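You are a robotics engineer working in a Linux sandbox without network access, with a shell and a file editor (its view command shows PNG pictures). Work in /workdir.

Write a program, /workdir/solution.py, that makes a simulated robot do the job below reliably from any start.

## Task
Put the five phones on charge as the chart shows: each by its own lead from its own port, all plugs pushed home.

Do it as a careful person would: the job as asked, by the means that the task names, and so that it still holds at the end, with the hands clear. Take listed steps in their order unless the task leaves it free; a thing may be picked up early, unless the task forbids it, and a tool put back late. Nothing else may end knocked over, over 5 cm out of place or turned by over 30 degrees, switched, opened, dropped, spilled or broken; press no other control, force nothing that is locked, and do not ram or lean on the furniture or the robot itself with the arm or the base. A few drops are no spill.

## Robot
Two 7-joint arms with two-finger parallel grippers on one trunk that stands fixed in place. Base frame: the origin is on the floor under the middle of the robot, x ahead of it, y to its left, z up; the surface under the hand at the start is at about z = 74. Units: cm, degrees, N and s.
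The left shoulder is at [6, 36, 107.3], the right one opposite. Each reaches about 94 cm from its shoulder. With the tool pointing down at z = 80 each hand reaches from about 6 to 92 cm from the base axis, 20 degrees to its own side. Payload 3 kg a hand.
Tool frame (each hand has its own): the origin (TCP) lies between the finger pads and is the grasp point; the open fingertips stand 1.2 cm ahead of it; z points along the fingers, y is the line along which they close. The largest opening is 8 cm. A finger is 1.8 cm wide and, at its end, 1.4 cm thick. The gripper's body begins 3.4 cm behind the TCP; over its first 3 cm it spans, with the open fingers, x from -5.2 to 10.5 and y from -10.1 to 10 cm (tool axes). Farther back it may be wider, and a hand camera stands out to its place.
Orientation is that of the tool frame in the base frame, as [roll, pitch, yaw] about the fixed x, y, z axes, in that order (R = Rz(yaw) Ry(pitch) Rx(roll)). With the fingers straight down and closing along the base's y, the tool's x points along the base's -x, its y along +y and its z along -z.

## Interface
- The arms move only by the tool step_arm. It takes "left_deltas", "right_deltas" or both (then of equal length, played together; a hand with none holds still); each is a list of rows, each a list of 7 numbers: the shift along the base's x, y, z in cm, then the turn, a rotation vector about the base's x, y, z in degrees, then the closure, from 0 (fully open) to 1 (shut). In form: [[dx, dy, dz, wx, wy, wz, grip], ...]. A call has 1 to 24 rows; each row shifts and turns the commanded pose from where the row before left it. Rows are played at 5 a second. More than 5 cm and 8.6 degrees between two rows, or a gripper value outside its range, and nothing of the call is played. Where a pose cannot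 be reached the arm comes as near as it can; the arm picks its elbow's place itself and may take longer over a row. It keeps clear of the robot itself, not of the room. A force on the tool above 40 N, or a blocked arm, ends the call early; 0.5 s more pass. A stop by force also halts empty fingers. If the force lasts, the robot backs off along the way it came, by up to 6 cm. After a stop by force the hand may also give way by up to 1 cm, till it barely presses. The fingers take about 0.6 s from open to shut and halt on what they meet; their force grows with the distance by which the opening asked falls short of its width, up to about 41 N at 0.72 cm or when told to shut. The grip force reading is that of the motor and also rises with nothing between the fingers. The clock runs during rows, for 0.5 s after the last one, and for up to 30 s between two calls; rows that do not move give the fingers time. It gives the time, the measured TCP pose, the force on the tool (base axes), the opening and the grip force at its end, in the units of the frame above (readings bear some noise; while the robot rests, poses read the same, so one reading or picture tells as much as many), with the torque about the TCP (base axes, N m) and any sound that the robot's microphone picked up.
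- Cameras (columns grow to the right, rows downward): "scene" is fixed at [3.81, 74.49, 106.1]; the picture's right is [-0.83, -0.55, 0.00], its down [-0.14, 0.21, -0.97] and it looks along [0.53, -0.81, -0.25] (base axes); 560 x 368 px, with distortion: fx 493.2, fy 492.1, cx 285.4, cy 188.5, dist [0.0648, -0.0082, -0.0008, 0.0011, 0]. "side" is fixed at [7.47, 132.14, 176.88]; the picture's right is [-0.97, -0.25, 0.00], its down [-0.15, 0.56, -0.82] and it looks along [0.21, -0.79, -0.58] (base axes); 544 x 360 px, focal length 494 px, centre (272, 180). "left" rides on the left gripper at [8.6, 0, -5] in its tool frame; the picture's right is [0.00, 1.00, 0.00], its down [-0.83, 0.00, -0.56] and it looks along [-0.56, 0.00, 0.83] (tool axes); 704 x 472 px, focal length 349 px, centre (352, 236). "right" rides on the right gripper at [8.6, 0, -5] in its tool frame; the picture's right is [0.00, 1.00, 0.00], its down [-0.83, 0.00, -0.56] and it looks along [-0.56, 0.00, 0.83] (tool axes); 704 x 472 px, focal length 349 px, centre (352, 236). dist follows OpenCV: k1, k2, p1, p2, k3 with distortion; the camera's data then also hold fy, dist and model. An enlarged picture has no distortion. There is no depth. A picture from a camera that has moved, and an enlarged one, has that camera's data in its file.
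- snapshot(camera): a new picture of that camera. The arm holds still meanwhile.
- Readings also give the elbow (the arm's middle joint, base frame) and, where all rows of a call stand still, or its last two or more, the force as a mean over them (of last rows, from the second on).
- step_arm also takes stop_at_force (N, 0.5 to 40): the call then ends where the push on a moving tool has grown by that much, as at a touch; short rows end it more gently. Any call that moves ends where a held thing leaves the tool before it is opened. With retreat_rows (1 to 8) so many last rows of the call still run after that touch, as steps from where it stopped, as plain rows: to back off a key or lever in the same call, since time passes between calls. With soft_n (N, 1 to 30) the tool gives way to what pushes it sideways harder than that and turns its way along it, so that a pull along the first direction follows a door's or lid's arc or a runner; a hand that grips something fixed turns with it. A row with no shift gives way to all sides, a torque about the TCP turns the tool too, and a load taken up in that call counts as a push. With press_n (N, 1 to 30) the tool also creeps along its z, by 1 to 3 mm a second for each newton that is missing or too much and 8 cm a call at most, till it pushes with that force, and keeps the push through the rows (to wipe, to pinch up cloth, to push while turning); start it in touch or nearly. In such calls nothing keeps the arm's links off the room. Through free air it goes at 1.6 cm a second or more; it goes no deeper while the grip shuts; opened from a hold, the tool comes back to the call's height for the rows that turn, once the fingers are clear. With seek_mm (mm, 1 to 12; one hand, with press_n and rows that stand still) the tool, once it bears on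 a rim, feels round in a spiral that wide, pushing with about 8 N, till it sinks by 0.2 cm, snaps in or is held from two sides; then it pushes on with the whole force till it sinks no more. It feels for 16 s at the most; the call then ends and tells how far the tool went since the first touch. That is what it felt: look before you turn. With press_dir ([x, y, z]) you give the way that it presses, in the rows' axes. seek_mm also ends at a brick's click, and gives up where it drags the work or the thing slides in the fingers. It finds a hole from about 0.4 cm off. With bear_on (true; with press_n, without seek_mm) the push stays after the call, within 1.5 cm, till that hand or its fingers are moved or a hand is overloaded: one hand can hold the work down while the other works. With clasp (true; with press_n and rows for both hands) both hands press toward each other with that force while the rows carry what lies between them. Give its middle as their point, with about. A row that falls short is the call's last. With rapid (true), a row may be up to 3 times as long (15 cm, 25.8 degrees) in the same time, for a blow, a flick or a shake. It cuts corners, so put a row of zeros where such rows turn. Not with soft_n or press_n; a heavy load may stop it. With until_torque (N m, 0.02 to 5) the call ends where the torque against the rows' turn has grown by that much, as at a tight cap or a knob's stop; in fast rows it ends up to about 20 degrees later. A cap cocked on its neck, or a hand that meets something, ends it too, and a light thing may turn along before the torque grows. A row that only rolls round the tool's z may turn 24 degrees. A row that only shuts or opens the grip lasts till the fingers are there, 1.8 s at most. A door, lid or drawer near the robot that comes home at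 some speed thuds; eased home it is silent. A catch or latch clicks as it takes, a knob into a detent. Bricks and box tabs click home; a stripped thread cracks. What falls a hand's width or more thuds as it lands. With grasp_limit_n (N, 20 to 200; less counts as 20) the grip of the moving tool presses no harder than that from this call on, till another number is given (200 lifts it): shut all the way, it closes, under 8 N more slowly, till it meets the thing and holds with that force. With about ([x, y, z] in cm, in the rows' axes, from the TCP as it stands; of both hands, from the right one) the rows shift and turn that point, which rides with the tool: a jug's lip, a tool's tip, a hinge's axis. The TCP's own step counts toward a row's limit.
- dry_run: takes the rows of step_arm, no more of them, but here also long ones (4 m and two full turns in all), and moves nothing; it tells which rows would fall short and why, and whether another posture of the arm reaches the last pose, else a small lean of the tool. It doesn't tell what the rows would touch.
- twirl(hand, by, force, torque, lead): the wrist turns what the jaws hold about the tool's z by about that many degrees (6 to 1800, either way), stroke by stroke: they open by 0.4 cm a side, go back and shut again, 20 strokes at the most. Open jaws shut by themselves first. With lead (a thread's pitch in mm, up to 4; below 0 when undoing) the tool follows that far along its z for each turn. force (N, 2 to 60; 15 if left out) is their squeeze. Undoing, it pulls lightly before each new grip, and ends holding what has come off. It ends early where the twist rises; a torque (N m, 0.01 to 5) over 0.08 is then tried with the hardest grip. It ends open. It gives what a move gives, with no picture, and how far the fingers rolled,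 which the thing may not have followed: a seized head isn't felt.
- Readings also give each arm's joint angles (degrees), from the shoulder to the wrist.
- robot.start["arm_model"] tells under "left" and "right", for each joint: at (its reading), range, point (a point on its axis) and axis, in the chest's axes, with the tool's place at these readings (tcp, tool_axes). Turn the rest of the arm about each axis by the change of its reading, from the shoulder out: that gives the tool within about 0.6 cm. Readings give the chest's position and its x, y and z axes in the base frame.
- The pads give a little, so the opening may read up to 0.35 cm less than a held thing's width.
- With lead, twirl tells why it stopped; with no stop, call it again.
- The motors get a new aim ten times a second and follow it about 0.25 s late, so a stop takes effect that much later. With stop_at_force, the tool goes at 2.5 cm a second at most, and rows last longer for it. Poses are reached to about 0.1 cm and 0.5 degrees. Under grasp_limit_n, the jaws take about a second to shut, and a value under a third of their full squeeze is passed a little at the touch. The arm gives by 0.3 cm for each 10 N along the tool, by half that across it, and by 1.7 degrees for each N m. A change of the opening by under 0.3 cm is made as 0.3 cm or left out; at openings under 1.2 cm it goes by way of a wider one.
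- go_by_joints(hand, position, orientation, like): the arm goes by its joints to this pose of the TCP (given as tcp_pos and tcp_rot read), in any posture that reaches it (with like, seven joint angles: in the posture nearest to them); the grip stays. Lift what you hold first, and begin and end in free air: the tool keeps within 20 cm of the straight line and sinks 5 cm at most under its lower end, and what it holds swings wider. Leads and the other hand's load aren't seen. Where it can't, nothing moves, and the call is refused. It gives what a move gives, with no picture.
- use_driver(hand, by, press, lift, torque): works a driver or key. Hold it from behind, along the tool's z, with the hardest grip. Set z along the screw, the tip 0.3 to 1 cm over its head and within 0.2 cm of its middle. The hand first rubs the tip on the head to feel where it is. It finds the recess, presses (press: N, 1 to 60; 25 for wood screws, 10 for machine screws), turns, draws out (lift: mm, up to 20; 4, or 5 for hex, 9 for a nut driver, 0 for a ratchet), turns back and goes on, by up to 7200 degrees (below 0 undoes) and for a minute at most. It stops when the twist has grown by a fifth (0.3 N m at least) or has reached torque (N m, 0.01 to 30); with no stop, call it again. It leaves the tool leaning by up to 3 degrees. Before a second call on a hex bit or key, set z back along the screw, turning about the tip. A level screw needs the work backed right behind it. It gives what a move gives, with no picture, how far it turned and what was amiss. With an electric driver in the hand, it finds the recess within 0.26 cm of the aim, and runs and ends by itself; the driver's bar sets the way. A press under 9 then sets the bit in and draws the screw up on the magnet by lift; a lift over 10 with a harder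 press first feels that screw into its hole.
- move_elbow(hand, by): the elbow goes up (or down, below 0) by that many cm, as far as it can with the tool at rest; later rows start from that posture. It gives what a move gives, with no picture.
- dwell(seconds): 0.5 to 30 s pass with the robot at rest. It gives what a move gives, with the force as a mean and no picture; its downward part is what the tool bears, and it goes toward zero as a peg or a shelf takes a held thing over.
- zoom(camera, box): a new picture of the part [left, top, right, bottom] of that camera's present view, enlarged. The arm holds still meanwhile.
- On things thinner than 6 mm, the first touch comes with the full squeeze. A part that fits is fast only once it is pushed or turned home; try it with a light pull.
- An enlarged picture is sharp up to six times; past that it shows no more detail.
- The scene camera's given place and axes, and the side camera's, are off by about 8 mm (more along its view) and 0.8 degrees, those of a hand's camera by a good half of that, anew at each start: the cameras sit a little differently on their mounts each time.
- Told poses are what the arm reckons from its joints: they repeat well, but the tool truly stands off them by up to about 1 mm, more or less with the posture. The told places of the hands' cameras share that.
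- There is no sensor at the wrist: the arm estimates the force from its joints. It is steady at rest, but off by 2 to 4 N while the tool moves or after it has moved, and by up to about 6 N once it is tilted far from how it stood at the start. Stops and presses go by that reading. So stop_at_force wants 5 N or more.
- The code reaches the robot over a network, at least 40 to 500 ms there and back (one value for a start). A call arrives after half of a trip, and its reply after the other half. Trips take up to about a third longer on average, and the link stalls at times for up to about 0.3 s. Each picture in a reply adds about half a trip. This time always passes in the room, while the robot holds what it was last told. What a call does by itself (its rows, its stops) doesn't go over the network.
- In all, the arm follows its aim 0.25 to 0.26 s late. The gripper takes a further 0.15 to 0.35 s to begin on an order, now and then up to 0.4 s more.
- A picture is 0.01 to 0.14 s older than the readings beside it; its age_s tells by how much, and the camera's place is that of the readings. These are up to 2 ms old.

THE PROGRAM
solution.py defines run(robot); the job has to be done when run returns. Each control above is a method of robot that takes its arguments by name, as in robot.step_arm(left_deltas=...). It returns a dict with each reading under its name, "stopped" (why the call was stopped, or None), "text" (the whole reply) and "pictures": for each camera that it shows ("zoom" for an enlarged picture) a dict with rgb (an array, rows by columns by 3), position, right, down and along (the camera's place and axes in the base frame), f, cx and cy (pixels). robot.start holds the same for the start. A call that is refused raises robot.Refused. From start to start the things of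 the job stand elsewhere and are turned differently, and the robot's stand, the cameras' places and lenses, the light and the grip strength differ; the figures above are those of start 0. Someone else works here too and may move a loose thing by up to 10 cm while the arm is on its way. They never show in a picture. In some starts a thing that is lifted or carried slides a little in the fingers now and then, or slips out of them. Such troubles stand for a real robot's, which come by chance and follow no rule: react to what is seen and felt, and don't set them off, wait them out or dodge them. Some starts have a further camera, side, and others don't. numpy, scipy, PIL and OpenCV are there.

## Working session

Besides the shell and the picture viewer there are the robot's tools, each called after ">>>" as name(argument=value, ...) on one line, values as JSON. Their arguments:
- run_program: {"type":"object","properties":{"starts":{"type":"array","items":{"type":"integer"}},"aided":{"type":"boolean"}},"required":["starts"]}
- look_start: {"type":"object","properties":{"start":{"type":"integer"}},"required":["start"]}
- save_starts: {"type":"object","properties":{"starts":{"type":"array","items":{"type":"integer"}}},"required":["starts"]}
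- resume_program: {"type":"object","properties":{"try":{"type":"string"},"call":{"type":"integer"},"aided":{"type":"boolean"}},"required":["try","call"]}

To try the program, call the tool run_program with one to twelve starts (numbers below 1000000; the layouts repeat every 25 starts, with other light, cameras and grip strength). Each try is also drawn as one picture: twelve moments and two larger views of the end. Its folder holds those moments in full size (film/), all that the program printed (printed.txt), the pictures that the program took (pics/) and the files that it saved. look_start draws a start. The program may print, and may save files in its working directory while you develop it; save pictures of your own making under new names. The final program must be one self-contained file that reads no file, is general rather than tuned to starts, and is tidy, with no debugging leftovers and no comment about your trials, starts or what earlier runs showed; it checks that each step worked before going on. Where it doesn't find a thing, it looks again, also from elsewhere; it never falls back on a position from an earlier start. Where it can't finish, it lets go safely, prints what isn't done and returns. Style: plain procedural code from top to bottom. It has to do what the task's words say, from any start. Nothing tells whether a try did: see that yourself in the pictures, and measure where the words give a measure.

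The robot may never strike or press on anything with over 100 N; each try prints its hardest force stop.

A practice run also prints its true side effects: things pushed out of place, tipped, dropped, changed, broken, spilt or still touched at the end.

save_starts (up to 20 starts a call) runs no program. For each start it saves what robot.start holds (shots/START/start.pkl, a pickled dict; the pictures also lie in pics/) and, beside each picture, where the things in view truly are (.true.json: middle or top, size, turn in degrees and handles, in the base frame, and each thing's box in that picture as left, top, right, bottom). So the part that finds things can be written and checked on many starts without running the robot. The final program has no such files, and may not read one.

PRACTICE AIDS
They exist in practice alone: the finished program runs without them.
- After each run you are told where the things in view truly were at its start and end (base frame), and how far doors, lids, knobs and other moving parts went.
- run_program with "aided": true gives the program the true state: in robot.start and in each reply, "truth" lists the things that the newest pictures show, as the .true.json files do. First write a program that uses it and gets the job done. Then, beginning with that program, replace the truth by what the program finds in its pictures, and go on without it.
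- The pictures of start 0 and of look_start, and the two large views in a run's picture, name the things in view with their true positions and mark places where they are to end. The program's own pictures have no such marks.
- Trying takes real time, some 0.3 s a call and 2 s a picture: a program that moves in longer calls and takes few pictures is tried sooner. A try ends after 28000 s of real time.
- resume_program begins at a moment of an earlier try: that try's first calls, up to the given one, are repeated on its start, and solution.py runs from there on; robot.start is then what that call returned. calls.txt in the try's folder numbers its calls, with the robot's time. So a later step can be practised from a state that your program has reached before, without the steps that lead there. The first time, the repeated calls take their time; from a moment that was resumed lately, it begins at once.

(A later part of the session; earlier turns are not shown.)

View /workdir/view/a.png

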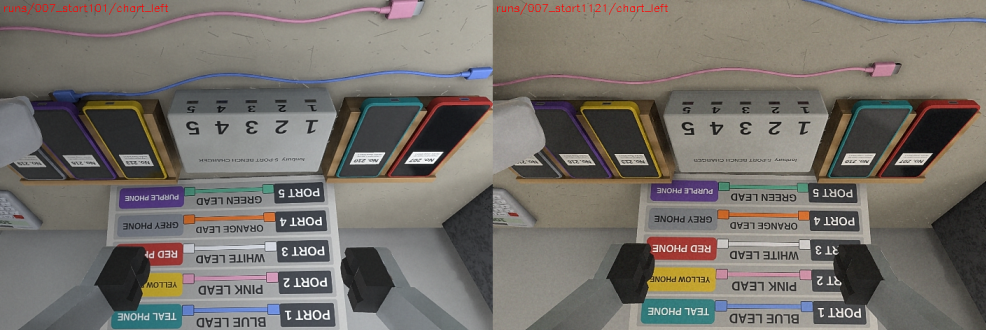

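```bash
cd /workdir && cat > src/e_survey.py <<'EOF'


# ---------------------------------------------------------------- getting to know the bench

def overview_poses(job):
    """Poses from which the two hand cameras see the table in front of the phones between them."""
    return {hand: camera_over([job.front - 15, job.middle + 22 * SIDE[hand], TABLE + 36], -25.0) for hand in HANDS}


def park_pose(job, hand, other_y):
    """Where a hand waits while the other one works as far over as other_y."""
    aside = max(30.0, SIDE[hand] * job.middle + 24, SIDE[hand] * other_y + 28)
    return pose_at([50.0, SIDE[hand] * min(aside, SIDE[hand] * job.middle + 42), TABLE + 32])


def look_from(job, poses):
    for hand in poses:
        job.closure[hand] = 0.0
    move_both(job, {hand: [pose] for hand, pose in poses.items()})
    return [picture(job, hand) for hand in poses]


def note_phones(job, found):
    job.phones.update(found)
    places = np.array(list(job.phones.values()))
    job.front = float(np.median(places[:, 0]))
    job.middle = float(places[:, 1].min() + places[:, 1].max()) / 2


def first_look(job):
    """Finds the phones roughly, from wherever the bench stands; True if all were seen."""
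    for x, y, pitch in ((50, 0, 0), (50, 0, -14), (54, 8, 0), (54, -8, 0), (50, 8, -14), (50, -8, -14)):
        poses = {hand: pose_at([x, y + 21 * SIDE[hand] - 2, TABLE + 31], 0, pitch) for hand in HANDS}
        pics = look_from(job, poses)
        for hand, pic in zip(HANDS, pics):
            job.table[hand] = pic["table"] = table_colour(pic, 44, 50)
        found = find_phones(pics)
        if found:
            note_phones(job, found)
        if len(job.phones) == len(PHONE_TONES):
            return True
    return False


def calibrate_cameras(job):
    for shift in (0, -3, 2):
        missing = [hand for hand in HANDS if not job.mount[hand].any()]
        if not missing:
            return
        move_both(job, {hand: [camera_over([job.front - 20 + shift, job.middle + (22 + shift) * SIDE[hand],
                                            TABLE + 28])] for hand in missing})
        for hand in missing:
            error = mount_error(*pad_pictures(job, hand))
            if error is not None:
                job.mount[hand] = error


def sight(pic, place, kind, search):
    """A socket's place made exact from a picture of its face; None if its hole isn't clear."""
    for _ in range(2):
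        point, clarity = sight_socket(pic, place, kind, search)
        place = at_height(pic, point, SOCKET_Z)
    return place if clarity > 1.4 else None


def survey_phones(job):
    """Finds the phones' sockets from above and then from the front; True if all were seen."""
    pics = look_from(job, overview_poses(job))
    for hand, pic in zip(HANDS, pics):
        job.table[hand] = pic["table"] = table_colour(pic, job.front - 24, job.front - 6)
    job.edge = max(table_edge(pic, job.front) for pic in pics)
    note_phones(job, find_phones(pics))
    wanted = set(job.phones)
    for back, aside in ((5, 0), (7, 3), (7, -3)):
        groups = {hand: [name for name in wanted if (job.phones[name][1] - job.middle) * SIDE[hand] > 0]
                  for hand in HANDS}
        poses = {hand: pose_at([job.front - back, np.mean([job.phones[name][1] for name in names]) + aside,
                                TABLE + 11], 0, 20) for hand, names in groups.items() if names}
        for hand, pic in zip(poses, look_from(job, poses)):
            for name in groups[hand]:
                place = sight(pic, job.phones[name], "oval", 0.7)
                if place is not None:
                    note_phones(job, {name: place})
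                    wanted.remove(name)
        if not wanted:
            break
    return not wanted


def survey_charger(job):
    """Finds the ports in the widest gap between the phones, and reads the chart behind them."""
    ys = np.sort([place[1] for place in job.phones.values()])
    gap = np.argmax(np.diff(ys))
    middle = (ys[gap] + ys[gap + 1]) / 2
    hand, other = HANDS if middle > 0 else HANDS[::-1]
    move(job, other, raised(hand_pose(job, other), TABLE + 20), park_pose(job, other, middle))
    for back, aside in ((5, 0), (7, 2), (4, -2)):
        pic, = look_from(job, {hand: pose_at([job.front - back, middle + aside, TABLE + 12], 0, 20)})
        rough = find_ports(pic, job.front, middle)
        if rough is not None:
            exact = [sight(pic, place, "flat", 0.4) for place in rough]
            misses = [place - guess for place, guess in zip(exact, rough) if place is not None]
            job.ports = rough + (np.median(misses, axis=0) if len(misses) > 2 else 0)
            break
    for back, z, pitch in ((10, 32, 33), (6, 34, 30), (14, 33, 36), (8, 29, 38)):
        pic, = look_from(job, {hand: camera_over([job.front - back, middle, TABLE + z], pitch)})
        job.chart = read_chart(pic)
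        if job.chart:
            break
    return job.ports is not None and job.chart is not None


def survey(job):
    """Finds every socket, and which end of which lead belongs in it; gives what wasn't found, if anything."""
    if not first_look(job):
        return "the five phones"
    calibrate_cameras(job)
    survey_phones(job)
    if not survey_charger(job):
        return "the charger's ports or the chart"
    for port, (lead, phone) in zip(job.ports, job.chart):
        job.sockets[lead, "flat"], job.sockets[lead, "oval"] = port, job.phones[phone]
    return None


def overview(job):
    """Map of the whole table in front of the phones, with the loose plugs on it."""
    pics = look_from(job, overview_poses(job))
    for end in list(job.seated):
        if not any(shows_seated(job, pic, end) for pic in pics):
            del job.seated[end]
    view = top_view(job, pics, [job.edge, job.middle - 54], [job.front + 3, job.middle + 54], 0.1)
    view.plugs = find_plugs(view)
    return view


def shows_seated(job, pic, end):
    """Whether the picture shows the lead's colour where its plug's body lies in the socket."""
    body = laid_out(job.sockets[end] + [-1.4, 0, 0.3], 0, np.linspace(-0.6, 0.6, 7), np.linspace(-0.3, 0.3, 5))
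    table = laid_out(job.sockets[end] * [1, 1, 0] + [-3, 0, TABLE], 0, np.linspace(-3, 0, 15), np.linspace(-5, 5, 40))
    body, table = (sample(pic["rgb"], project(pic, points)).reshape(-1, 3) for points in (body, table))
    if np.isnan(table).any() or np.isnan(body).any():
        return False
    return np.mean(lead_shares(tones(body, np.median(table, axis=0)))[end[0]] > 0.4) > 0.4
EOF
cat > src/f_handle.py <<'EOF'


# ---------------------------------------------------------------- planning a hold

def hand_outline(opening):
    """Points on the fingers and on the underside of the gripper's body and camera, in the tool frame."""
    fingers = [(x, sign * y, TIP - back) for back, thick in FINGER for x in (-0.95, 0, 0.95) for sign in (-1, 1)
               for y in opening / 2 + np.linspace(0, thick, 3)]
    body = [(x, y, -3.4) for x in np.linspace(-5.2, 3.5, 7) for y in np.linspace(-10.1, 10.1, 13)]
    camera = [(x, y, -3.7) for x in (5, 7, 9, 10.5) for y in (-3, 0, 3)]
    return np.array(fingers + body + camera)


def clearance(job, pose, opening):
    """Least distance of the hand from the fixtures and the seated plugs as it comes to pose along its fingers."""
    boxes = np.array(list(fixture_boxes(job)) + [seated_box(job, end, 3.0) for end in job.seated])
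    turn = hand_turn(*pose[3:])
    points = np.concatenate([turn.apply(hand_outline(opening) - [0, 0, back]) for back in range(6)]) + pose[:3]
    boxes = boxes[(boxes[:, 0] < points.max(0) + 1).all(1) & (boxes[:, 1] > points.min(0) - 1).all(1)]
    outside = np.maximum(np.maximum(boxes[:, None, 0] - points, points - boxes[:, None, 1]), 0)
    return np.linalg.norm(outside, axis=2).min(initial=1.0)


def within_reach(job, hand, pose):
    """Whether a hand can work at pose with its fingers down, and leave room for the other hand."""
    offset = pose[:2] - [SHOULDER[0], SHOULDER[1] * SIDE[hand]]
    return (np.linalg.norm(offset) < REACH and abs(pose[3] - bearing(offset)) < 155
            and -16 < SIDE[hand] * pose[1] - min(SIDE[hand] * job.middle, 0) + 2
            and abs(pose[1] - job.middle) < 50)


def foreign(view, lead, points):
    """Share of the given points that other leads cover."""
    return np.mean(np.max([read_map(view, share, points) for name, share in view.shares.items() if name != lead],
                          axis=0) > 0.55)


def touches_plugs(plugs, pose, opening):
    """Whether fingers that come down at pose and shut would meet one of the plugs."""
    for plug in plugs:
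        offset = laid_out(plug.place, plug.yaw, np.linspace(-1.8, 2.0, 9), [-plug.width / 2, plug.width / 2]) - pose[:3]
        along, across = np.abs(offset @ heading(pose[3])), np.abs(offset @ heading(pose[3] + 90))
        if ((along < 1.05) & (across < opening / 2 + 1.55)).any():
            return True
    return False


def plug_hold(job, view, plug, hand):
    """Hand pose and opening with which to take a plug by its sides, or None if something is in the way."""
    if foreign(view, plug.lead, laid_out(plug.place, plug.yaw, np.linspace(-1.1, 1.1, 23), [-0.15, 0, 0.15])) > 0.08:
        return None
    others = [other for other in view.plugs if np.linalg.norm(other.place - plug.place) > 0.8]
    for yaw in (plug.yaw, wrap(plug.yaw + 180)):
        for spare, roll in ((1.0, 0), (0.6, 0), (0.6, 5), (0.6, -5)):
            pose, opening = pose_at(plug.place - GRIP_BACK * heading(plug.yaw), yaw, 0, roll), plug.width + spare
            pose[2] = TABLE + TIP + 0.1 + (opening / 2 + FINGER[0][1]) * np.sin(np.radians(abs(roll)))
            if (within_reach(job, hand, pose) and clearance(job, pose, opening) > 0.2
                    and not touches_plugs(others, pose, opening)):
                return SimpleNamespace(pose=pose, opening=opening, forward=yaw == plug.yaw)
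    return None


def cable_spots(view, lead):
    """Points along the bare, fairly straight stretches of a lead, each with the cable's heading there."""
    own = view.points[view.shares[lead] > 0.5]
    spots, free = [], np.ones(len(own), bool)
    for plug in view.plugs:
        free &= np.linalg.norm(own - plug.place, axis=1) > 3.0
    while free.any():
        distance = np.linalg.norm(own - own[free.argmax()], axis=1)
        free &= distance > 0.7
        near = own[distance < 1.3]
        if len(near) * view.step ** 2 > 0.4:
            spread, axes = np.linalg.eigh(np.cov(near[:, :2].T))
            if spread[0] < 0.2 ** 2 and spread[1] > 0.55 ** 2:
                spots.append((near.mean(0), bearing(axes[:, 1])))
    return spots


def cable_hold(job, view, lead, near):
    """The best way to get at a lead's cable close to the point near: pinched, or hooked from behind."""
    options = []
    for place, yaw in cable_spots(view, lead):
        cost = np.linalg.norm(place - near) + job.chance.uniform(0, 2)
        crowd = foreign(view, lead, laid_out(place, yaw, np.linspace(-1, 1, 9), np.linspace(-2.3, 2.3, 31)))
        for turn in (yaw, wrap(yaw + 180)):
            options.append((cost + 100 * crowd + abs(turn) / 60, "pinch", raised(pose_at(place, turn), TABLE + TIP)))
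        if place[0] > job.front - 4.5 and abs(heading(yaw)[1]) > 0.7:
            for beyond in (0.9, 0.6, 0.35):
                heel = np.array([place[0] + beyond, place[1], TABLE])
                pose = pose_at(heel - hand_turn(0, HOOK_PITCH).apply([0.9, 0, TIP]), 0, HOOK_PITCH)
                options.append((cost + 12 - 6 * beyond, "hook", pose))
    for _, way, pose in sorted(options, key=lambda option: option[0]):
        opening = 1.7 if way == "pinch" else 0.0
        hands = [hand for hand in hands_for(pose) if within_reach(job, hand, pose)]
        if hands and clearance(job, pose, opening) > 0.15 and not touches_plugs(view.plugs, pose, opening):
            return SimpleNamespace(hand=hands[0], way=way, pose=pose, opening=opening)
    return None


def hands_for(*poses):
    """The hands, the one on whose side the poses lie first."""
    return HANDS if sum(pose[1] for pose in poses) > 0 else HANDS[::-1]


def clear_place(job, view, lead, near, hands):
    """A free patch of table close to the point near, which the hands reach and the lead allows."""
    taken = np.max([share for name, share in view.shares.items() if name != lead], axis=0) > 0.55
    room = distance_transform_edt(~taken)[::5, ::5] * view.step
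    points = view.points[::5, ::5]
    score = np.minimum(room, 4.0) - 0.08 * np.linalg.norm(points[..., :2] - near[:2], axis=2)
    score += job.chance.uniform(0, 0.4, score.shape)
    allowed = ((points[..., 0] < job.front - 7) & (points[..., 0] > job.edge + 6)
               & (np.abs(points[..., 1] - job.middle) < 40))
    allowed &= (points[..., 0] < job.front - 12) | (np.abs(points[..., 1] - job.ports[:, 1].mean()) > 21)
    for end in job.seated:
        if end[0] == lead:
            allowed &= np.linalg.norm(points - job.sockets[end], axis=2) < 38
    places = points[allowed][np.argsort(-score[allowed])]
    return next((place for place in places if all(within_reach(job, hand, pose_at(place)) for hand in hands)),
                places[0])


# ---------------------------------------------------------------- handling

def approach(job, hand, pose, opening, *later):
    """Parks the other hand and brings this one from above to pose; True if it got there."""
    other = HANDS[hand == "left"]
    farthest = SIDE[other] * max(SIDE[other] * goal[1] for goal in (pose, *later))
    parked, above = park_pose(job, other, farthest), raised(pose, pose[2] + 7)
    job.closure[hand] = 1.0 - opening / FULL_OPENING
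    if abs(parked[1] - hand_pose(job, other)[1]) > 12:
        move(job, other, parked)
    move_both(job, {other: [parked], hand: [above]})
    return move(job, hand, pose)


def lower(job, hand, pose):
    """Brings the fingers down along their length to pose, or to what they touch before; gives the height left."""
    inward = np.r_[hand_turn(*pose[3:]).apply([0, 0, 1]), 0, 0, 0]
    if not move(job, hand, pose - 5.5 * inward):
        return np.inf
    if clearance(job, pose, FULL_OPENING * (1 - job.closure[hand])) > 0.8:
        move(job, hand, pose - 2.0 * inward, pace=2.0)
    move(job, hand, pose - 0.9 * inward, pace=0.5, stop_at_force=9)
    move(job, hand, pose, pace=0.2, stop_at_force=6)
    return hand_pose(job, hand)[2] - pose[2]


def withdraw(job, hand):
    """Takes the hand up along its fingers, clear of everything on the table."""
    pose = hand_pose(job, hand)
    inward = np.r_[hand_turn(*pose[3:]).apply([0, 0, 1]), 0, 0, 0]
    clear = pose - max(TABLE + 8 - pose[2], 0) * inward
    move(job, hand, clear, pose_at([clear[0], clear[1], TABLE + 16], clear[3]), pace=3.0)


def let_go(job, hand):
    set_opening(job, hand, max(job.reading[hand + "_gripper_width"] + 0.6, 1.4))
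    withdraw(job, hand)


def held_kind(width, slack):
    """Which kind of plug the fingers hold squarely by its sides at this opening, if any."""
    return next((kind for kind, size in PLUGS.items() if abs(width - size["held"]) < slack), None)


def grip_plug(job, hand, hold):
    """Shuts the fingers on a plug, higher up if a cable or the table spoils the hold; gives their opening."""
    width = set_opening(job, hand, 0.0)
    for _ in range(2):
        if held_kind(width, 0.035) or width < 1.0:
            break
        set_opening(job, hand, hold.opening)
        move(job, hand, raised(hold.pose, TABLE + TIP + CABLE + 0.04))
        width = set_opening(job, hand, 0.0)
    return width


def carry(job, hand, goal):
    """Carries what the hand holds over the other leads to above goal; True if it still holds it."""
    width, start = job.reading[hand + "_gripper_width"], raised(hand_pose(job, hand), CARRY_Z)
    goal = raised(goal, CARRY_Z)
    way = [start] + [np.r_[min(pose[0], job.front - 6), pose[1:4], 0, 0] for pose in (start, goal)] + [goal]
    return move(job, hand, *way, pace=2.5) and abs(job.reading[hand + "_gripper_width"] - width) < 0.2


def lay_down(job, hand, place, yaw, roll=0.0):
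    """Puts the held plug on the table; with roll, leaning, so that one which stands on its side falls flat."""
    goal = pose_at([place[0], place[1], TABLE + TIP + 0.15 + 2.4 * np.sin(np.radians(abs(roll)))], yaw, 0, roll)
    if carry(job, hand, pose_at(place, yaw)) and move(job, hand, raised(goal, goal[2] + 2.5), pace=2.0):
        move(job, hand, goal, pace=0.3, stop_at_force=7)
    set_opening(job, hand, 2.4)
    withdraw(job, hand)


def drag_cable(job, view, lead, near):
    """Draws a lead, by its cable, toward free table, so that the plug at near can be taken."""
    hold = cable_hold(job, view, lead, near)
    if hold is None:
        return
    hand, start = hold.hand, hold.pose
    if approach(job, hand, raised(start, TABLE + 9), hold.opening) and lower(job, hand, start - [0, 0, 0.15, 0, 0, 0]) < 0.8:
        start = raised(start, hand_pose(job, hand)[2] + 0.06)
        if hold.way == "hook":
            move(job, hand, start, start - [start[0] - job.front + 7, 0, 0, 0, 0, 0], pace=0.5, stop_at_force=15)
        elif move(job, hand, start) and 0.05 < set_opening(job, hand, 0.0) < 0.55:
            away = (start[:3] - near) * [1, 1, 0] / np.linalg.norm(start[:2] - near[:2])
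            drawn = raised(start + np.r_[min(4 * away[0], 0), 4 * away[1], 0, 0, 0, 0], start[2] + 1.0)
            goal = raised(start + np.r_[clear_place(job, view, lead, near + 4 * away, [hand]) - near, 0, 0, 0], drawn[2])
            for pose in (drawn, goal):
                pose[0] = np.clip(pose[0], job.edge + 3, job.front - 6)
            way = [pose for pose in (drawn, goal) if clearance(job, pose, hold.opening) > 0.2]
            move(job, hand, raised(start, drawn[2]), *way, pace=0.5, stop_at_force=12)
    if hold.way == "pinch":
        set_opening(job, hand, hold.opening)
    withdraw(job, hand)


def body_ends(pic, pose, top):
    """Where the held plug's top face begins and ends, ahead of the TCP, if that face lies at height top."""
    along = np.arange(-2.2, 3.0, 0.02)
    points = laid_out(np.array([pose[0], pose[1], top]), pose[3], along, np.linspace(-0.3, 0.3, 25))
    shade = np.log(np.nan_to_num(sample(pic["rgb"], project(pic, points))).mean(1) + 12)
    edge = np.r_[np.zeros(3), np.linalg.norm(shade[6:] - shade[:-6], axis=1), np.zeros(3)]
    ends = []
    for side in (along < -0.1, along > 0.8):
        order = np.nonzero(side)[0][::1 if along[side][0] > 0 else -1]
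        first = np.argmax(edge[order] > max(0.45 * edge[order].max(), 0.06))
        ends.append(along[order[first + np.argmax(edge[order[first:first + 10]])]])
    return ends


def push(job, hand, start, depth, force):
    """Pushes the held plug straight ahead from start until it meets that force; True if it snapped home."""
    move(job, hand, start)
    move(job, hand, start + [depth, 0, 0, 0, 0, 0], pace=0.2, stop_at_force=force)
    return "snap" in str(job.reading.get("heard"))


def plug_in(job, hand, end, drop):
    """Takes the held plug, whose axis lies drop below the TCP, to its socket and pushes it home."""
    size, socket = PLUGS[end[1]], job.sockets[end]
    ahead = BODY / 2 + GRIP_BACK
    ready = pose_at(socket + [-ahead - size["nose"] - 1.1, 0, drop])
    if not (carry(job, hand, ready - [0.8, 0, 0, 0, 0, 0]) and move(job, hand, ready, pace=1.5)):
        return False
    pic, pose = picture(job, hand, ready[:3] + [0.8, 0, -drop], 4.6), hand_pose(job, hand)
    rear, front = body_ends(pic, pose, pose[2] - drop + size["height"] / 2)
    point, clarity = sight_socket(pic, socket, end[1], 0.35)
    if clarity > 1.4:
        ready[1] = at_height(pic, point, SOCKET_Z)[1]
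    ready[0] += 0.6
    for aside, rise in PROBES:
        start = ready + [0, aside, rise, 0, 0, 0]
        if push(job, hand, start, size["nose"] + 2.0, 26):
            job.seated[end] = (hand, hand_pose(job, hand))
            return True
        if abs(job.reading[hand + "_gripper_width"] - size["held"]) > 0.2:
            return False
        stuck = hand_pose(job, hand)
        if stuck[0] - ready[0] > 0.85 and push(job, hand, stuck, 2.0, 33):
            job.seated[end] = (hand, hand_pose(job, hand))
            return True
        move(job, hand, np.r_[ready[0], hand_pose(job, hand)[1:3], 0, 0, 0], pace=0.6)
    return False


def take_turn(job, view, end, plug, hand):
    """Looks closely at a plug, picks it up, and plugs it in or lays it where it is easier to take."""
    lead, hold = end[0], plug_hold(job, view, plug, hand)
    look = raised(hold.pose + np.r_[4.0 * heading(hold.pose[3]), 0, 0, 0], TABLE + 8.6) * [1, 1, 1, 1, 0, 0]
    goals = [pose_at(job.sockets[end])] if within_reach(job, hand, pose_at(job.sockets[end])) else []
    if not approach(job, hand, look, hold.opening, *goals):
        return withdraw(job, hand)
    close = top_view(job, [picture(job, hand)], plug.place - 7, plug.place + 7, 0.05)
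    close.plugs = find_plugs(close)
    plug = next((seen for seen in close.plugs if seen.lead == lead and np.linalg.norm(seen.place - plug.place) < 2), None)
    if plug is None:
        return withdraw(job, hand)
    hold = plug_hold(job, close, plug, hand)
    if hold is None:
        job.hemmed_in.add(end)
        return withdraw(job, hand)
    job.closure[hand] = 1.0 - hold.opening / FULL_OPENING
    if lower(job, hand, hold.pose) > 0.45:
        job.hemmed_in.add(end)
        return withdraw(job, hand)
    width = grip_plug(job, hand, hold)
    kind, height = held_kind(width, 0.08), hand_pose(job, hand)[2] - TABLE
    if kind is None and not 0.55 < width < 1.0:
        job.hemmed_in.add(end)
        set_opening(job, hand, hold.opening)
        return withdraw(job, hand)
    end = (lead, kind or end[1])
    socket = pose_at(job.sockets[end])
    if kind and hold.forward and end not in job.seated and within_reach(job, hand, socket):
        if plug_in(job, hand, end, height - PLUGS[kind]["height"] / 2):
            return let_go(job, hand)
    if job.reading[hand + "_gripper_width"] < 0.5:
        return let_go(job, hand)
    taker = next((one for one in (hand, *HANDS) if within_reach(job, one, socket)), hand)
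    place = clear_place(job, view, lead, hand_pose(job, hand), [hand, taker])
    outward = np.clip(bearing(place - [job.edge, job.middle, 0]), -80, 80)
    lay_down(job, hand, place, outward if hold.forward else np.sign(hold.pose[3] or 1) * 100,
             0 if kind else job.chance.choice([-24, 24]))
EOF
cat > src/g_run.py <<'EOF'


# ---------------------------------------------------------------- the job

def loose_plugs(job, view):
    """The plug on the table that each end which isn't seated yet most likely is."""
    matched = {}
    for lead in LEAD_TONES:
        kinds = [kind for kind in PLUGS if (lead, kind) not in job.seated]
        plugs = [plug for plug in view.plugs if plug.lead == lead][:len(kinds)]
        if plugs:
            misfit = [[(plug.width - PLUGS[kind]["width"]) ** 2 * (plug.width > 1.05) for kind in kinds] for plug in plugs]
            for i, j in zip(*linear_sum_assignment(misfit)):
                matched[lead, kinds[j]] = plugs[i]
    return matched


def rank(job, end):
    """Order of work: the table's left half is cleared first, so that no seated lead lies over a loose plug."""
    phone = job.sockets[end[0], "oval"][1] - job.ports[:, 1].mean()
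    if end[1] == "oval":
        return (1 if phone > 0 else 3) + abs(phone) / 200
    return (2 if phone > 0 else 0) - np.sign(phone) * (job.sockets[end][1] - job.ports[:, 1].mean()) / 100


def stray_point(job, view, lead):
    """The point of a lead that lies farthest out of the open table, where a hidden plug will be."""
    points = view.points[cv2.blur(view.shares[lead].astype(np.float32), (3, 3)) > 0.55]
    for end in job.seated:
        if end[0] == lead:
            points = points[np.linalg.norm(points - job.sockets[end], axis=1) > 9]
    if not len(points):
        return None
    return points[np.argmax(np.max([points[:, 0] - job.front, job.edge - points[:, 0],
                                    np.abs(points[:, 1] - job.middle) - 54], axis=0))]


def next_step(job, view):
    """Works on the end whose turn it is: plugs it in, or brings it to where it can be taken."""
    plugs = loose_plugs(job, view)
    waiting = [end for end in job.sockets if end not in job.seated and job.tries[end] < TRIES]
    end = min(waiting, key=lambda end: rank(job, end) + 0.4 * max(job.tries[end] - 2, 0))
    job.tries[end] += 1
    plug, hands = plugs.get(end), []
    if plug is not None and end not in job.hemmed_in:
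        socket = pose_at(job.sockets[end])
        holds = {hand: plug_hold(job, view, plug, hand) for hand in hands_for(plug.place, socket)}
        hands = sorted((hand for hand in holds if holds[hand]),
                       key=lambda hand: (not holds[hand].forward, not within_reach(job, hand, socket)))
    job.hemmed_in.discard(end)
    if hands:
        take_turn(job, view, end, plug, hands[0])
        return
    near = plug.place if plug is not None else stray_point(job, view, end[0])
    if near is not None:
        drag_cable(job, view, end[0], near)


def new_job(robot):
    job = SimpleNamespace(robot=robot, reading=robot.start, chance=np.random.default_rng(0), lens={}, table={},
                          closure={}, mount={}, phones={}, ports=None, chart=None, sockets={}, seated={},
                          tries=Counter(), hemmed_in=set())
    for hand in HANDS:
        pic = robot.start["pictures"][hand]
        job.lens[hand] = dict(f=pic["f"], cx=pic["cx"], cy=pic["cy"], size=np.array(pic["rgb"].shape[1::-1], float))
        job.closure[hand], job.mount[hand], job.table[hand] = 0.0, np.zeros(4), None
    return job


def work(job):
    while True:
        view = overview(job)
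        if all(end in job.seated or job.tries[end] >= TRIES for end in job.sockets):
            return
        next_step(job, view)


def run(robot):
    job = new_job(robot)
    missing = survey(job)
    if missing:
        print(f"Not done: no phone is on charge, because I could not find {missing}.")
        return
    work(job)
    for lead, kind in job.sockets:
        if (lead, kind) not in job.seated:
            print(f"Not done: the {kind} plug of the {lead} lead is not in its socket.")
EOF
python3 - <<'EOF'
import re
def sub(f,a,b):
    s=open(f).read(); assert a in s,(f,a); open(f,'w').write(s.replace(a,b))
A='/workdir/src/a_head.py'
sub(A,'from types import','from collections import Counter\nfrom types import')
sub(A,'FULL_OPENING = 8.0\n','FULL_OPENING = 8.0\nFINGER = ((0.0, 1.43), (1.8, 1.6), (2.5, 2.1), (3.5, 2.6), (4.6, 2.6))\nSHOULDER, REACH = (6.0, 36.0), 80.0\n')
sub(A,'nose=0.9, hole','nose=0.9, held=1.485, hole'); sub(A,'nose=0.7, hole','nose=0.7, held=1.19, hole')
sub(A,'\n# Colours as','''
# The way of working.
GRIP_BACK = 0.2
CARRY_Z = TABLE + 6.8
HOOK_PITCH = 22.0
TRIES = 9
PROBES = ((0, 0.02), (0, 0.18), (0, -0.14), (0.15, 0.02), (-0.15, 0.02), (0, 0.34), (0, -0.3))

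# Colours as''')
s=open(A).read(); i=s.index('def table_colour'); 
open(A,'w').write(s[:i]+'''def table_colour(pic, near, far):
    """Colour of the table top between two values of x, below the camera."""
    strip = grid_points(np.linspace(near, far, 30), pic["position"][1] + np.linspace(-14, 14, 60), TABLE)
    return np.nanmedian(sample(pic["rgb"], project(pic, strip)).reshape(-1, 3), axis=0)
''')
B='/workdir/src/b_motion.py'
s=open(B).read(); i=s.index('def calibrate')
open(B,'w').write(s[:i]+'''def pad_pictures(job, hand):
    """Enlarged pictures of a hand's two open pads."""
    f, cx, cy = (job.lens[hand][key] for key in ("f", "cx", "cy"))
    boxes = [[cx + middle * f - 0.26 * f, cy + 0.24 * f, cx + middle * f + 0.26 * f, cy + 0.59 * f]
             for middle in (-0.42, 0.42)]
    return [job.robot.zoom(camera=hand, box=[int(value) for value in box])["pictures"]["zoom"] for box in boxes]
''')
C='/workdir/src/c_fixed.py'
s=open(C).read(); i=s.index('def face_view'); j=s.index('    edges = []')
s=s[:i]+'''def sight_socket(pic, place, kind, search):
    """Point of a socket's face, close to place, at which the picture shows its hole, and how clear that is."""
    step = 0.01
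    size = PLUGS[kind]
    half = np.array(size["hole"]) / 2
    across, upward = (np.arange(-reach, reach, step) for reach in half + size["rim"] + search + 0.05)
    points = place + across[:, None] * heading(90) + upward[:, None, None] * UP
    face = cv2.GaussianBlur(np.log(sample(pic["rgb"], project(pic, points)) + 12), (0, 0), 1.2)
'''+s[j:]
a=s.index('    point = socket["place"]'); b=s.index('def at_height')
s=s[:a]+'    return points[inner][i, j], float(score[i, j] / np.median(score))\n\n\n'+s[b:]
open(C,'w').write(s)
EOF
cat > dev.py <<'EOF'


# ================= development hooks
import pickle, time, functools
np.set_printoptions(precision=2,suppress=True,linewidth=200)
DEV=SimpleNamespace(n=0,job=None,calls=0,log=open('log.txt','w'),save=True)
def say(*a):
    print(f"[{DEV.calls} {DEV.job.reading['t']:.0f}]",*a,file=DEV.log,flush=True)
def keep(fname, obj):
    if DEV.save: pickle.dump(obj, open(fname+'.pkl','wb'))
class Spy:
    def __init__(s, robot): s.r=robot; s.truth={}; s.last={}; s.Refused=robot.Refused; s.start=robot.start
    def __getattr__(s, n):
        f=getattr(s.r,n)
        def g(**k):
            r=f(**k); DEV.calls+=1
            if n in('snapshot','zoom'):
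                s.last={t['name']:t for t in r.get('truth') or []}; s.truth.update(s.last)
            if r.get('heard') and r['heard']!='snap': say('      HEARD',r['heard'])
            if r.get('stopped') and 'as was asked' not in r['stopped']: say('      STOPPED',r['stopped'][:130])
            if n=='step_arm':
                if 'short' in r['text']: say('      SHORT',[l for l in r['text'].split('\n') if 'short' in l][0][:200])
                for h in HANDS:
                    e=r[h+'_elbow']
                    if e[1]*SIDE[h]>46 or e[2]<112: say('      ELBOW',h,e,r[h+'_tcp_pos'])
            return r
        return g
def state(job): return {k:v for k,v in vars(job).items() if k not in('robot','reading')}
def rel(p):
    p=np.array(p,float); p[:3]-=[DEV.job.front,DEV.job.middle,TABLE]; return p
def hook(name, before=None, after=None):
    f=globals()[name]
    def g(*a,**k):
        if before: before(*a,**k)
        r=f(*a,**k)
        if after: after(r,*a,**k)
        return r
    globals()[name]=g
def _pic(r,job,hand,around=None,size=None):
    keep(f'p{DEV.calls:03d}_{hand}',dict(r,truth=job.robot.last,hand=hand_pose(job,hand)))
hook('picture',after=_pic)
def _over(r,job):
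    keep(f's{DEV.calls:03d}',state(job))
    say('overview seated',len(job.seated),' '.join(f"{p.lead[0]}({rel(p.place)[0]:.0f},{rel(p.place)[1]:.0f},{p.yaw:.0f},{p.width:.1f})" for p in r.plugs))
hook('overview',after=_over)
def _surv(r,job):
    say('survey',r,job.mount,job.chart); say('  front',getattr(job,'front',0),getattr(job,'middle',0),getattr(job,'edge',0))
    if not r: say('  ',{k:(round(v[0],2),round(v[1],2)) for k,v in job.phones.items()}.__repr__().replace('np.float64',''),job.ports[[0,4],:2].ravel())
hook('survey',after=_surv)
hook('take_turn',before=lambda job,view,end,plug,hand: say('TURN',end,hand,'try',job.tries[end]))
hook('drag_cable',before=lambda job,view,lead,near: say('DRAG',lead,rel(near)))
hook('cable_hold',after=lambda r,*a: say('   hold',r and (r.hand,r.way,rel(r.pose))))
hook('lower',after=lambda r,job,hand,pose: say('   lower',rel(pose),'left %.2f'%r))
hook('set_opening',after=lambda r,job,hand,o: o==0 and say('   width',r))
hook('lay_down',before=lambda job,hand,place,yaw,roll=0: say('   LAY',rel(place),round(yaw),roll))
def _ends(r,pic,pose,top):
    say('   ends %.2f %.2f len %.2f mid %.2f'%(r[0],r[1],r[1]-r[0],(r[0]+r[1])/2),'drop+top %.2f'%(pose[2]-top),[(np.array(t['centre'])-pose[:3],t['tilt']) for n,t in DEV.job.robot.last.items() if 'plug' in n and np.linalg.norm(np.array(t['centre'])-pose[:3])<2])
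hook('body_ends',after=_ends)
def _ss(r,pic,place,kind,search):
    if search==0.35: say('   socket',r[0]-place,'%.1f'%r[1])
hook('sight_socket',after=_ss)
hook('push',after=lambda r,job,hand,start,depth,force: say('   push',force,r,(hand_pose(job,hand)-start)[:3],job.reading[hand+'_gripper_width']))
_new_job=new_job
def new_job(robot):
    DEV.job=_new_job(Spy(robot)); return DEV.job
_run=run
def run(robot):
    t0=time.time()
    if RESUME is None: _run(robot)
    else:
        job=DEV.job=SimpleNamespace(robot=Spy(robot),reading=robot.start,**pickle.loads(RESUME[1])); DEV.calls=RESUME[0]
        job.reading=robot.dwell(seconds=0.5); DEV.calls+=1
        work(job)
    job=DEV.job
    print('seated',len(job.seated),'turns',sum(job.tries.values()),'t',job.reading['t'],'real',round(time.time()-t0))
EOF
cat > build.py <<'EOF'
import sys,glob,ast,builtins
src=''.join(open(f).read() for f in sorted(glob.glob('/workdir/src/*.py')))
mode=sys.argv[1] if len(sys.argv)>1 else 'dev'
if mode!='final':
    src+=open('/workdir/dev.py').read()
    if mode=='resume':
        D,n=sys.argv[2],int(sys.argv[3]); src+=f"RESUME=({n},{open(f'{D}/s{n:03d}.pkl','rb').read()!r})\n"
    else: src+='RESUME=None\n'
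open('/workdir/solution.py','w').write(src)
import symtable
g={}; exec(compile(src.replace("open('log.txt','w')","None"),'s','exec'),g)
def walk(t):
    for s in t.get_symbols():
        if s.is_global() and s.is_referenced() and s.get_name() not in g and not hasattr(builtins,s.get_name()): print('undefined',s.get_name(),'in',t.get_name())
    for c in t.get_children(): walk(c)
walk(symtable.symtable(src,'s','exec')); print(len(src.split('\n')),'lines')
EOF
python3 build.py
```

```text
1132 lines
```

>>> run_program(starts=[59], aided=true)

```text
start 59: the program ran to its end; ended at 844 s after 520 calls; force stops 2, the hardest at 44 N; side effects: none; picture: runs/012_start59/film.png
truly, at the start (base frame, cm): blue charging lead middle [55.3, 13.5, 74.3]; blue flat plug middle [52.0, -12.4, 74.4], turned 173.0 degrees; blue oval plug middle [58.4, 39.3, 74.4], turned -6.0 degrees; pink charging lead middle [55.8, 5.4, 74.2]; pink flat plug middle [55.9, 31.7, 74.4], turned 0.0 degrees; pink oval plug middle [55.5, -20.8, 74.4], turned 179.0 degrees; white charging lead middle [46.6, -1.1, 74.3]; white flat plug middle [47.6, -27.2, 74.4], turned -175.0 degrees; white oval plug middle [44.4, 24.8, 74.4], turned 3.0 degrees; orange charging lead middle [49.7, 6.8, 74.3]; orange flat plug middle [49.7, 32.7, 74.4], turned -6.0 degrees; orange oval plug middle [49.6, -19.1, 74.4], turned 178.0 degrees; green charging lead middle [49.1, 15.5, 74.2]; green flat plug middle [54.6, 41.2, 74.4], turned -12.0 degrees; green oval plug middle [44.0, -10.0, 74.4], turned 174.0 degrees; grey cased phone middle [73.8, -21.7, 77.2], turned -90.0 degrees
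truly, at the end (base frame, cm): blue charging lead middle [53.9, 20.7, 75.2]; blue flat plug middle [65.3, 19.7, 77.1], turned -89.0 degrees; blue oval plug middle [65.2, 30.0, 77.2], turned -90.0 degrees; pink charging lead middle [52.6, 4.6, 74.9]; pink flat plug middle [65.3, 16.1, 77.2], turned -90.0 degrees; pink oval plug middle [64.9, -4.9, 77.1], turned -90.0 degrees; white charging lead middle [53.0, 24.3, 75.2]; white flat plug middle [65.3, 12.5, 77.2], turned -90.0 degrees; white oval plug middle [65.1, 38.3, 77.1], turned -88.0 degrees; orange charging lead middle [53.9, -1.4, 75.0]; orange flat plug middle [52.5, 23.2, 75.1], turned -15.0 degrees; orange oval plug middle [65.2, -21.6, 77.1], turned -90.0 degrees; green charging lead middle [57.0, 2.8, 75.5]; green flat plug middle [65.3, 5.3, 77.2], turned -90.0 degrees; green oval plug middle [65.2, -13.2, 77.2], turned -91.0 degrees; purple cased phone middle [73.8, -13.2, 77.2], turned -90.0 degrees
Not done: the flat plug of the orange lead is not in its socket.
seated 9 turns 19 t 843.7 real 1570
```

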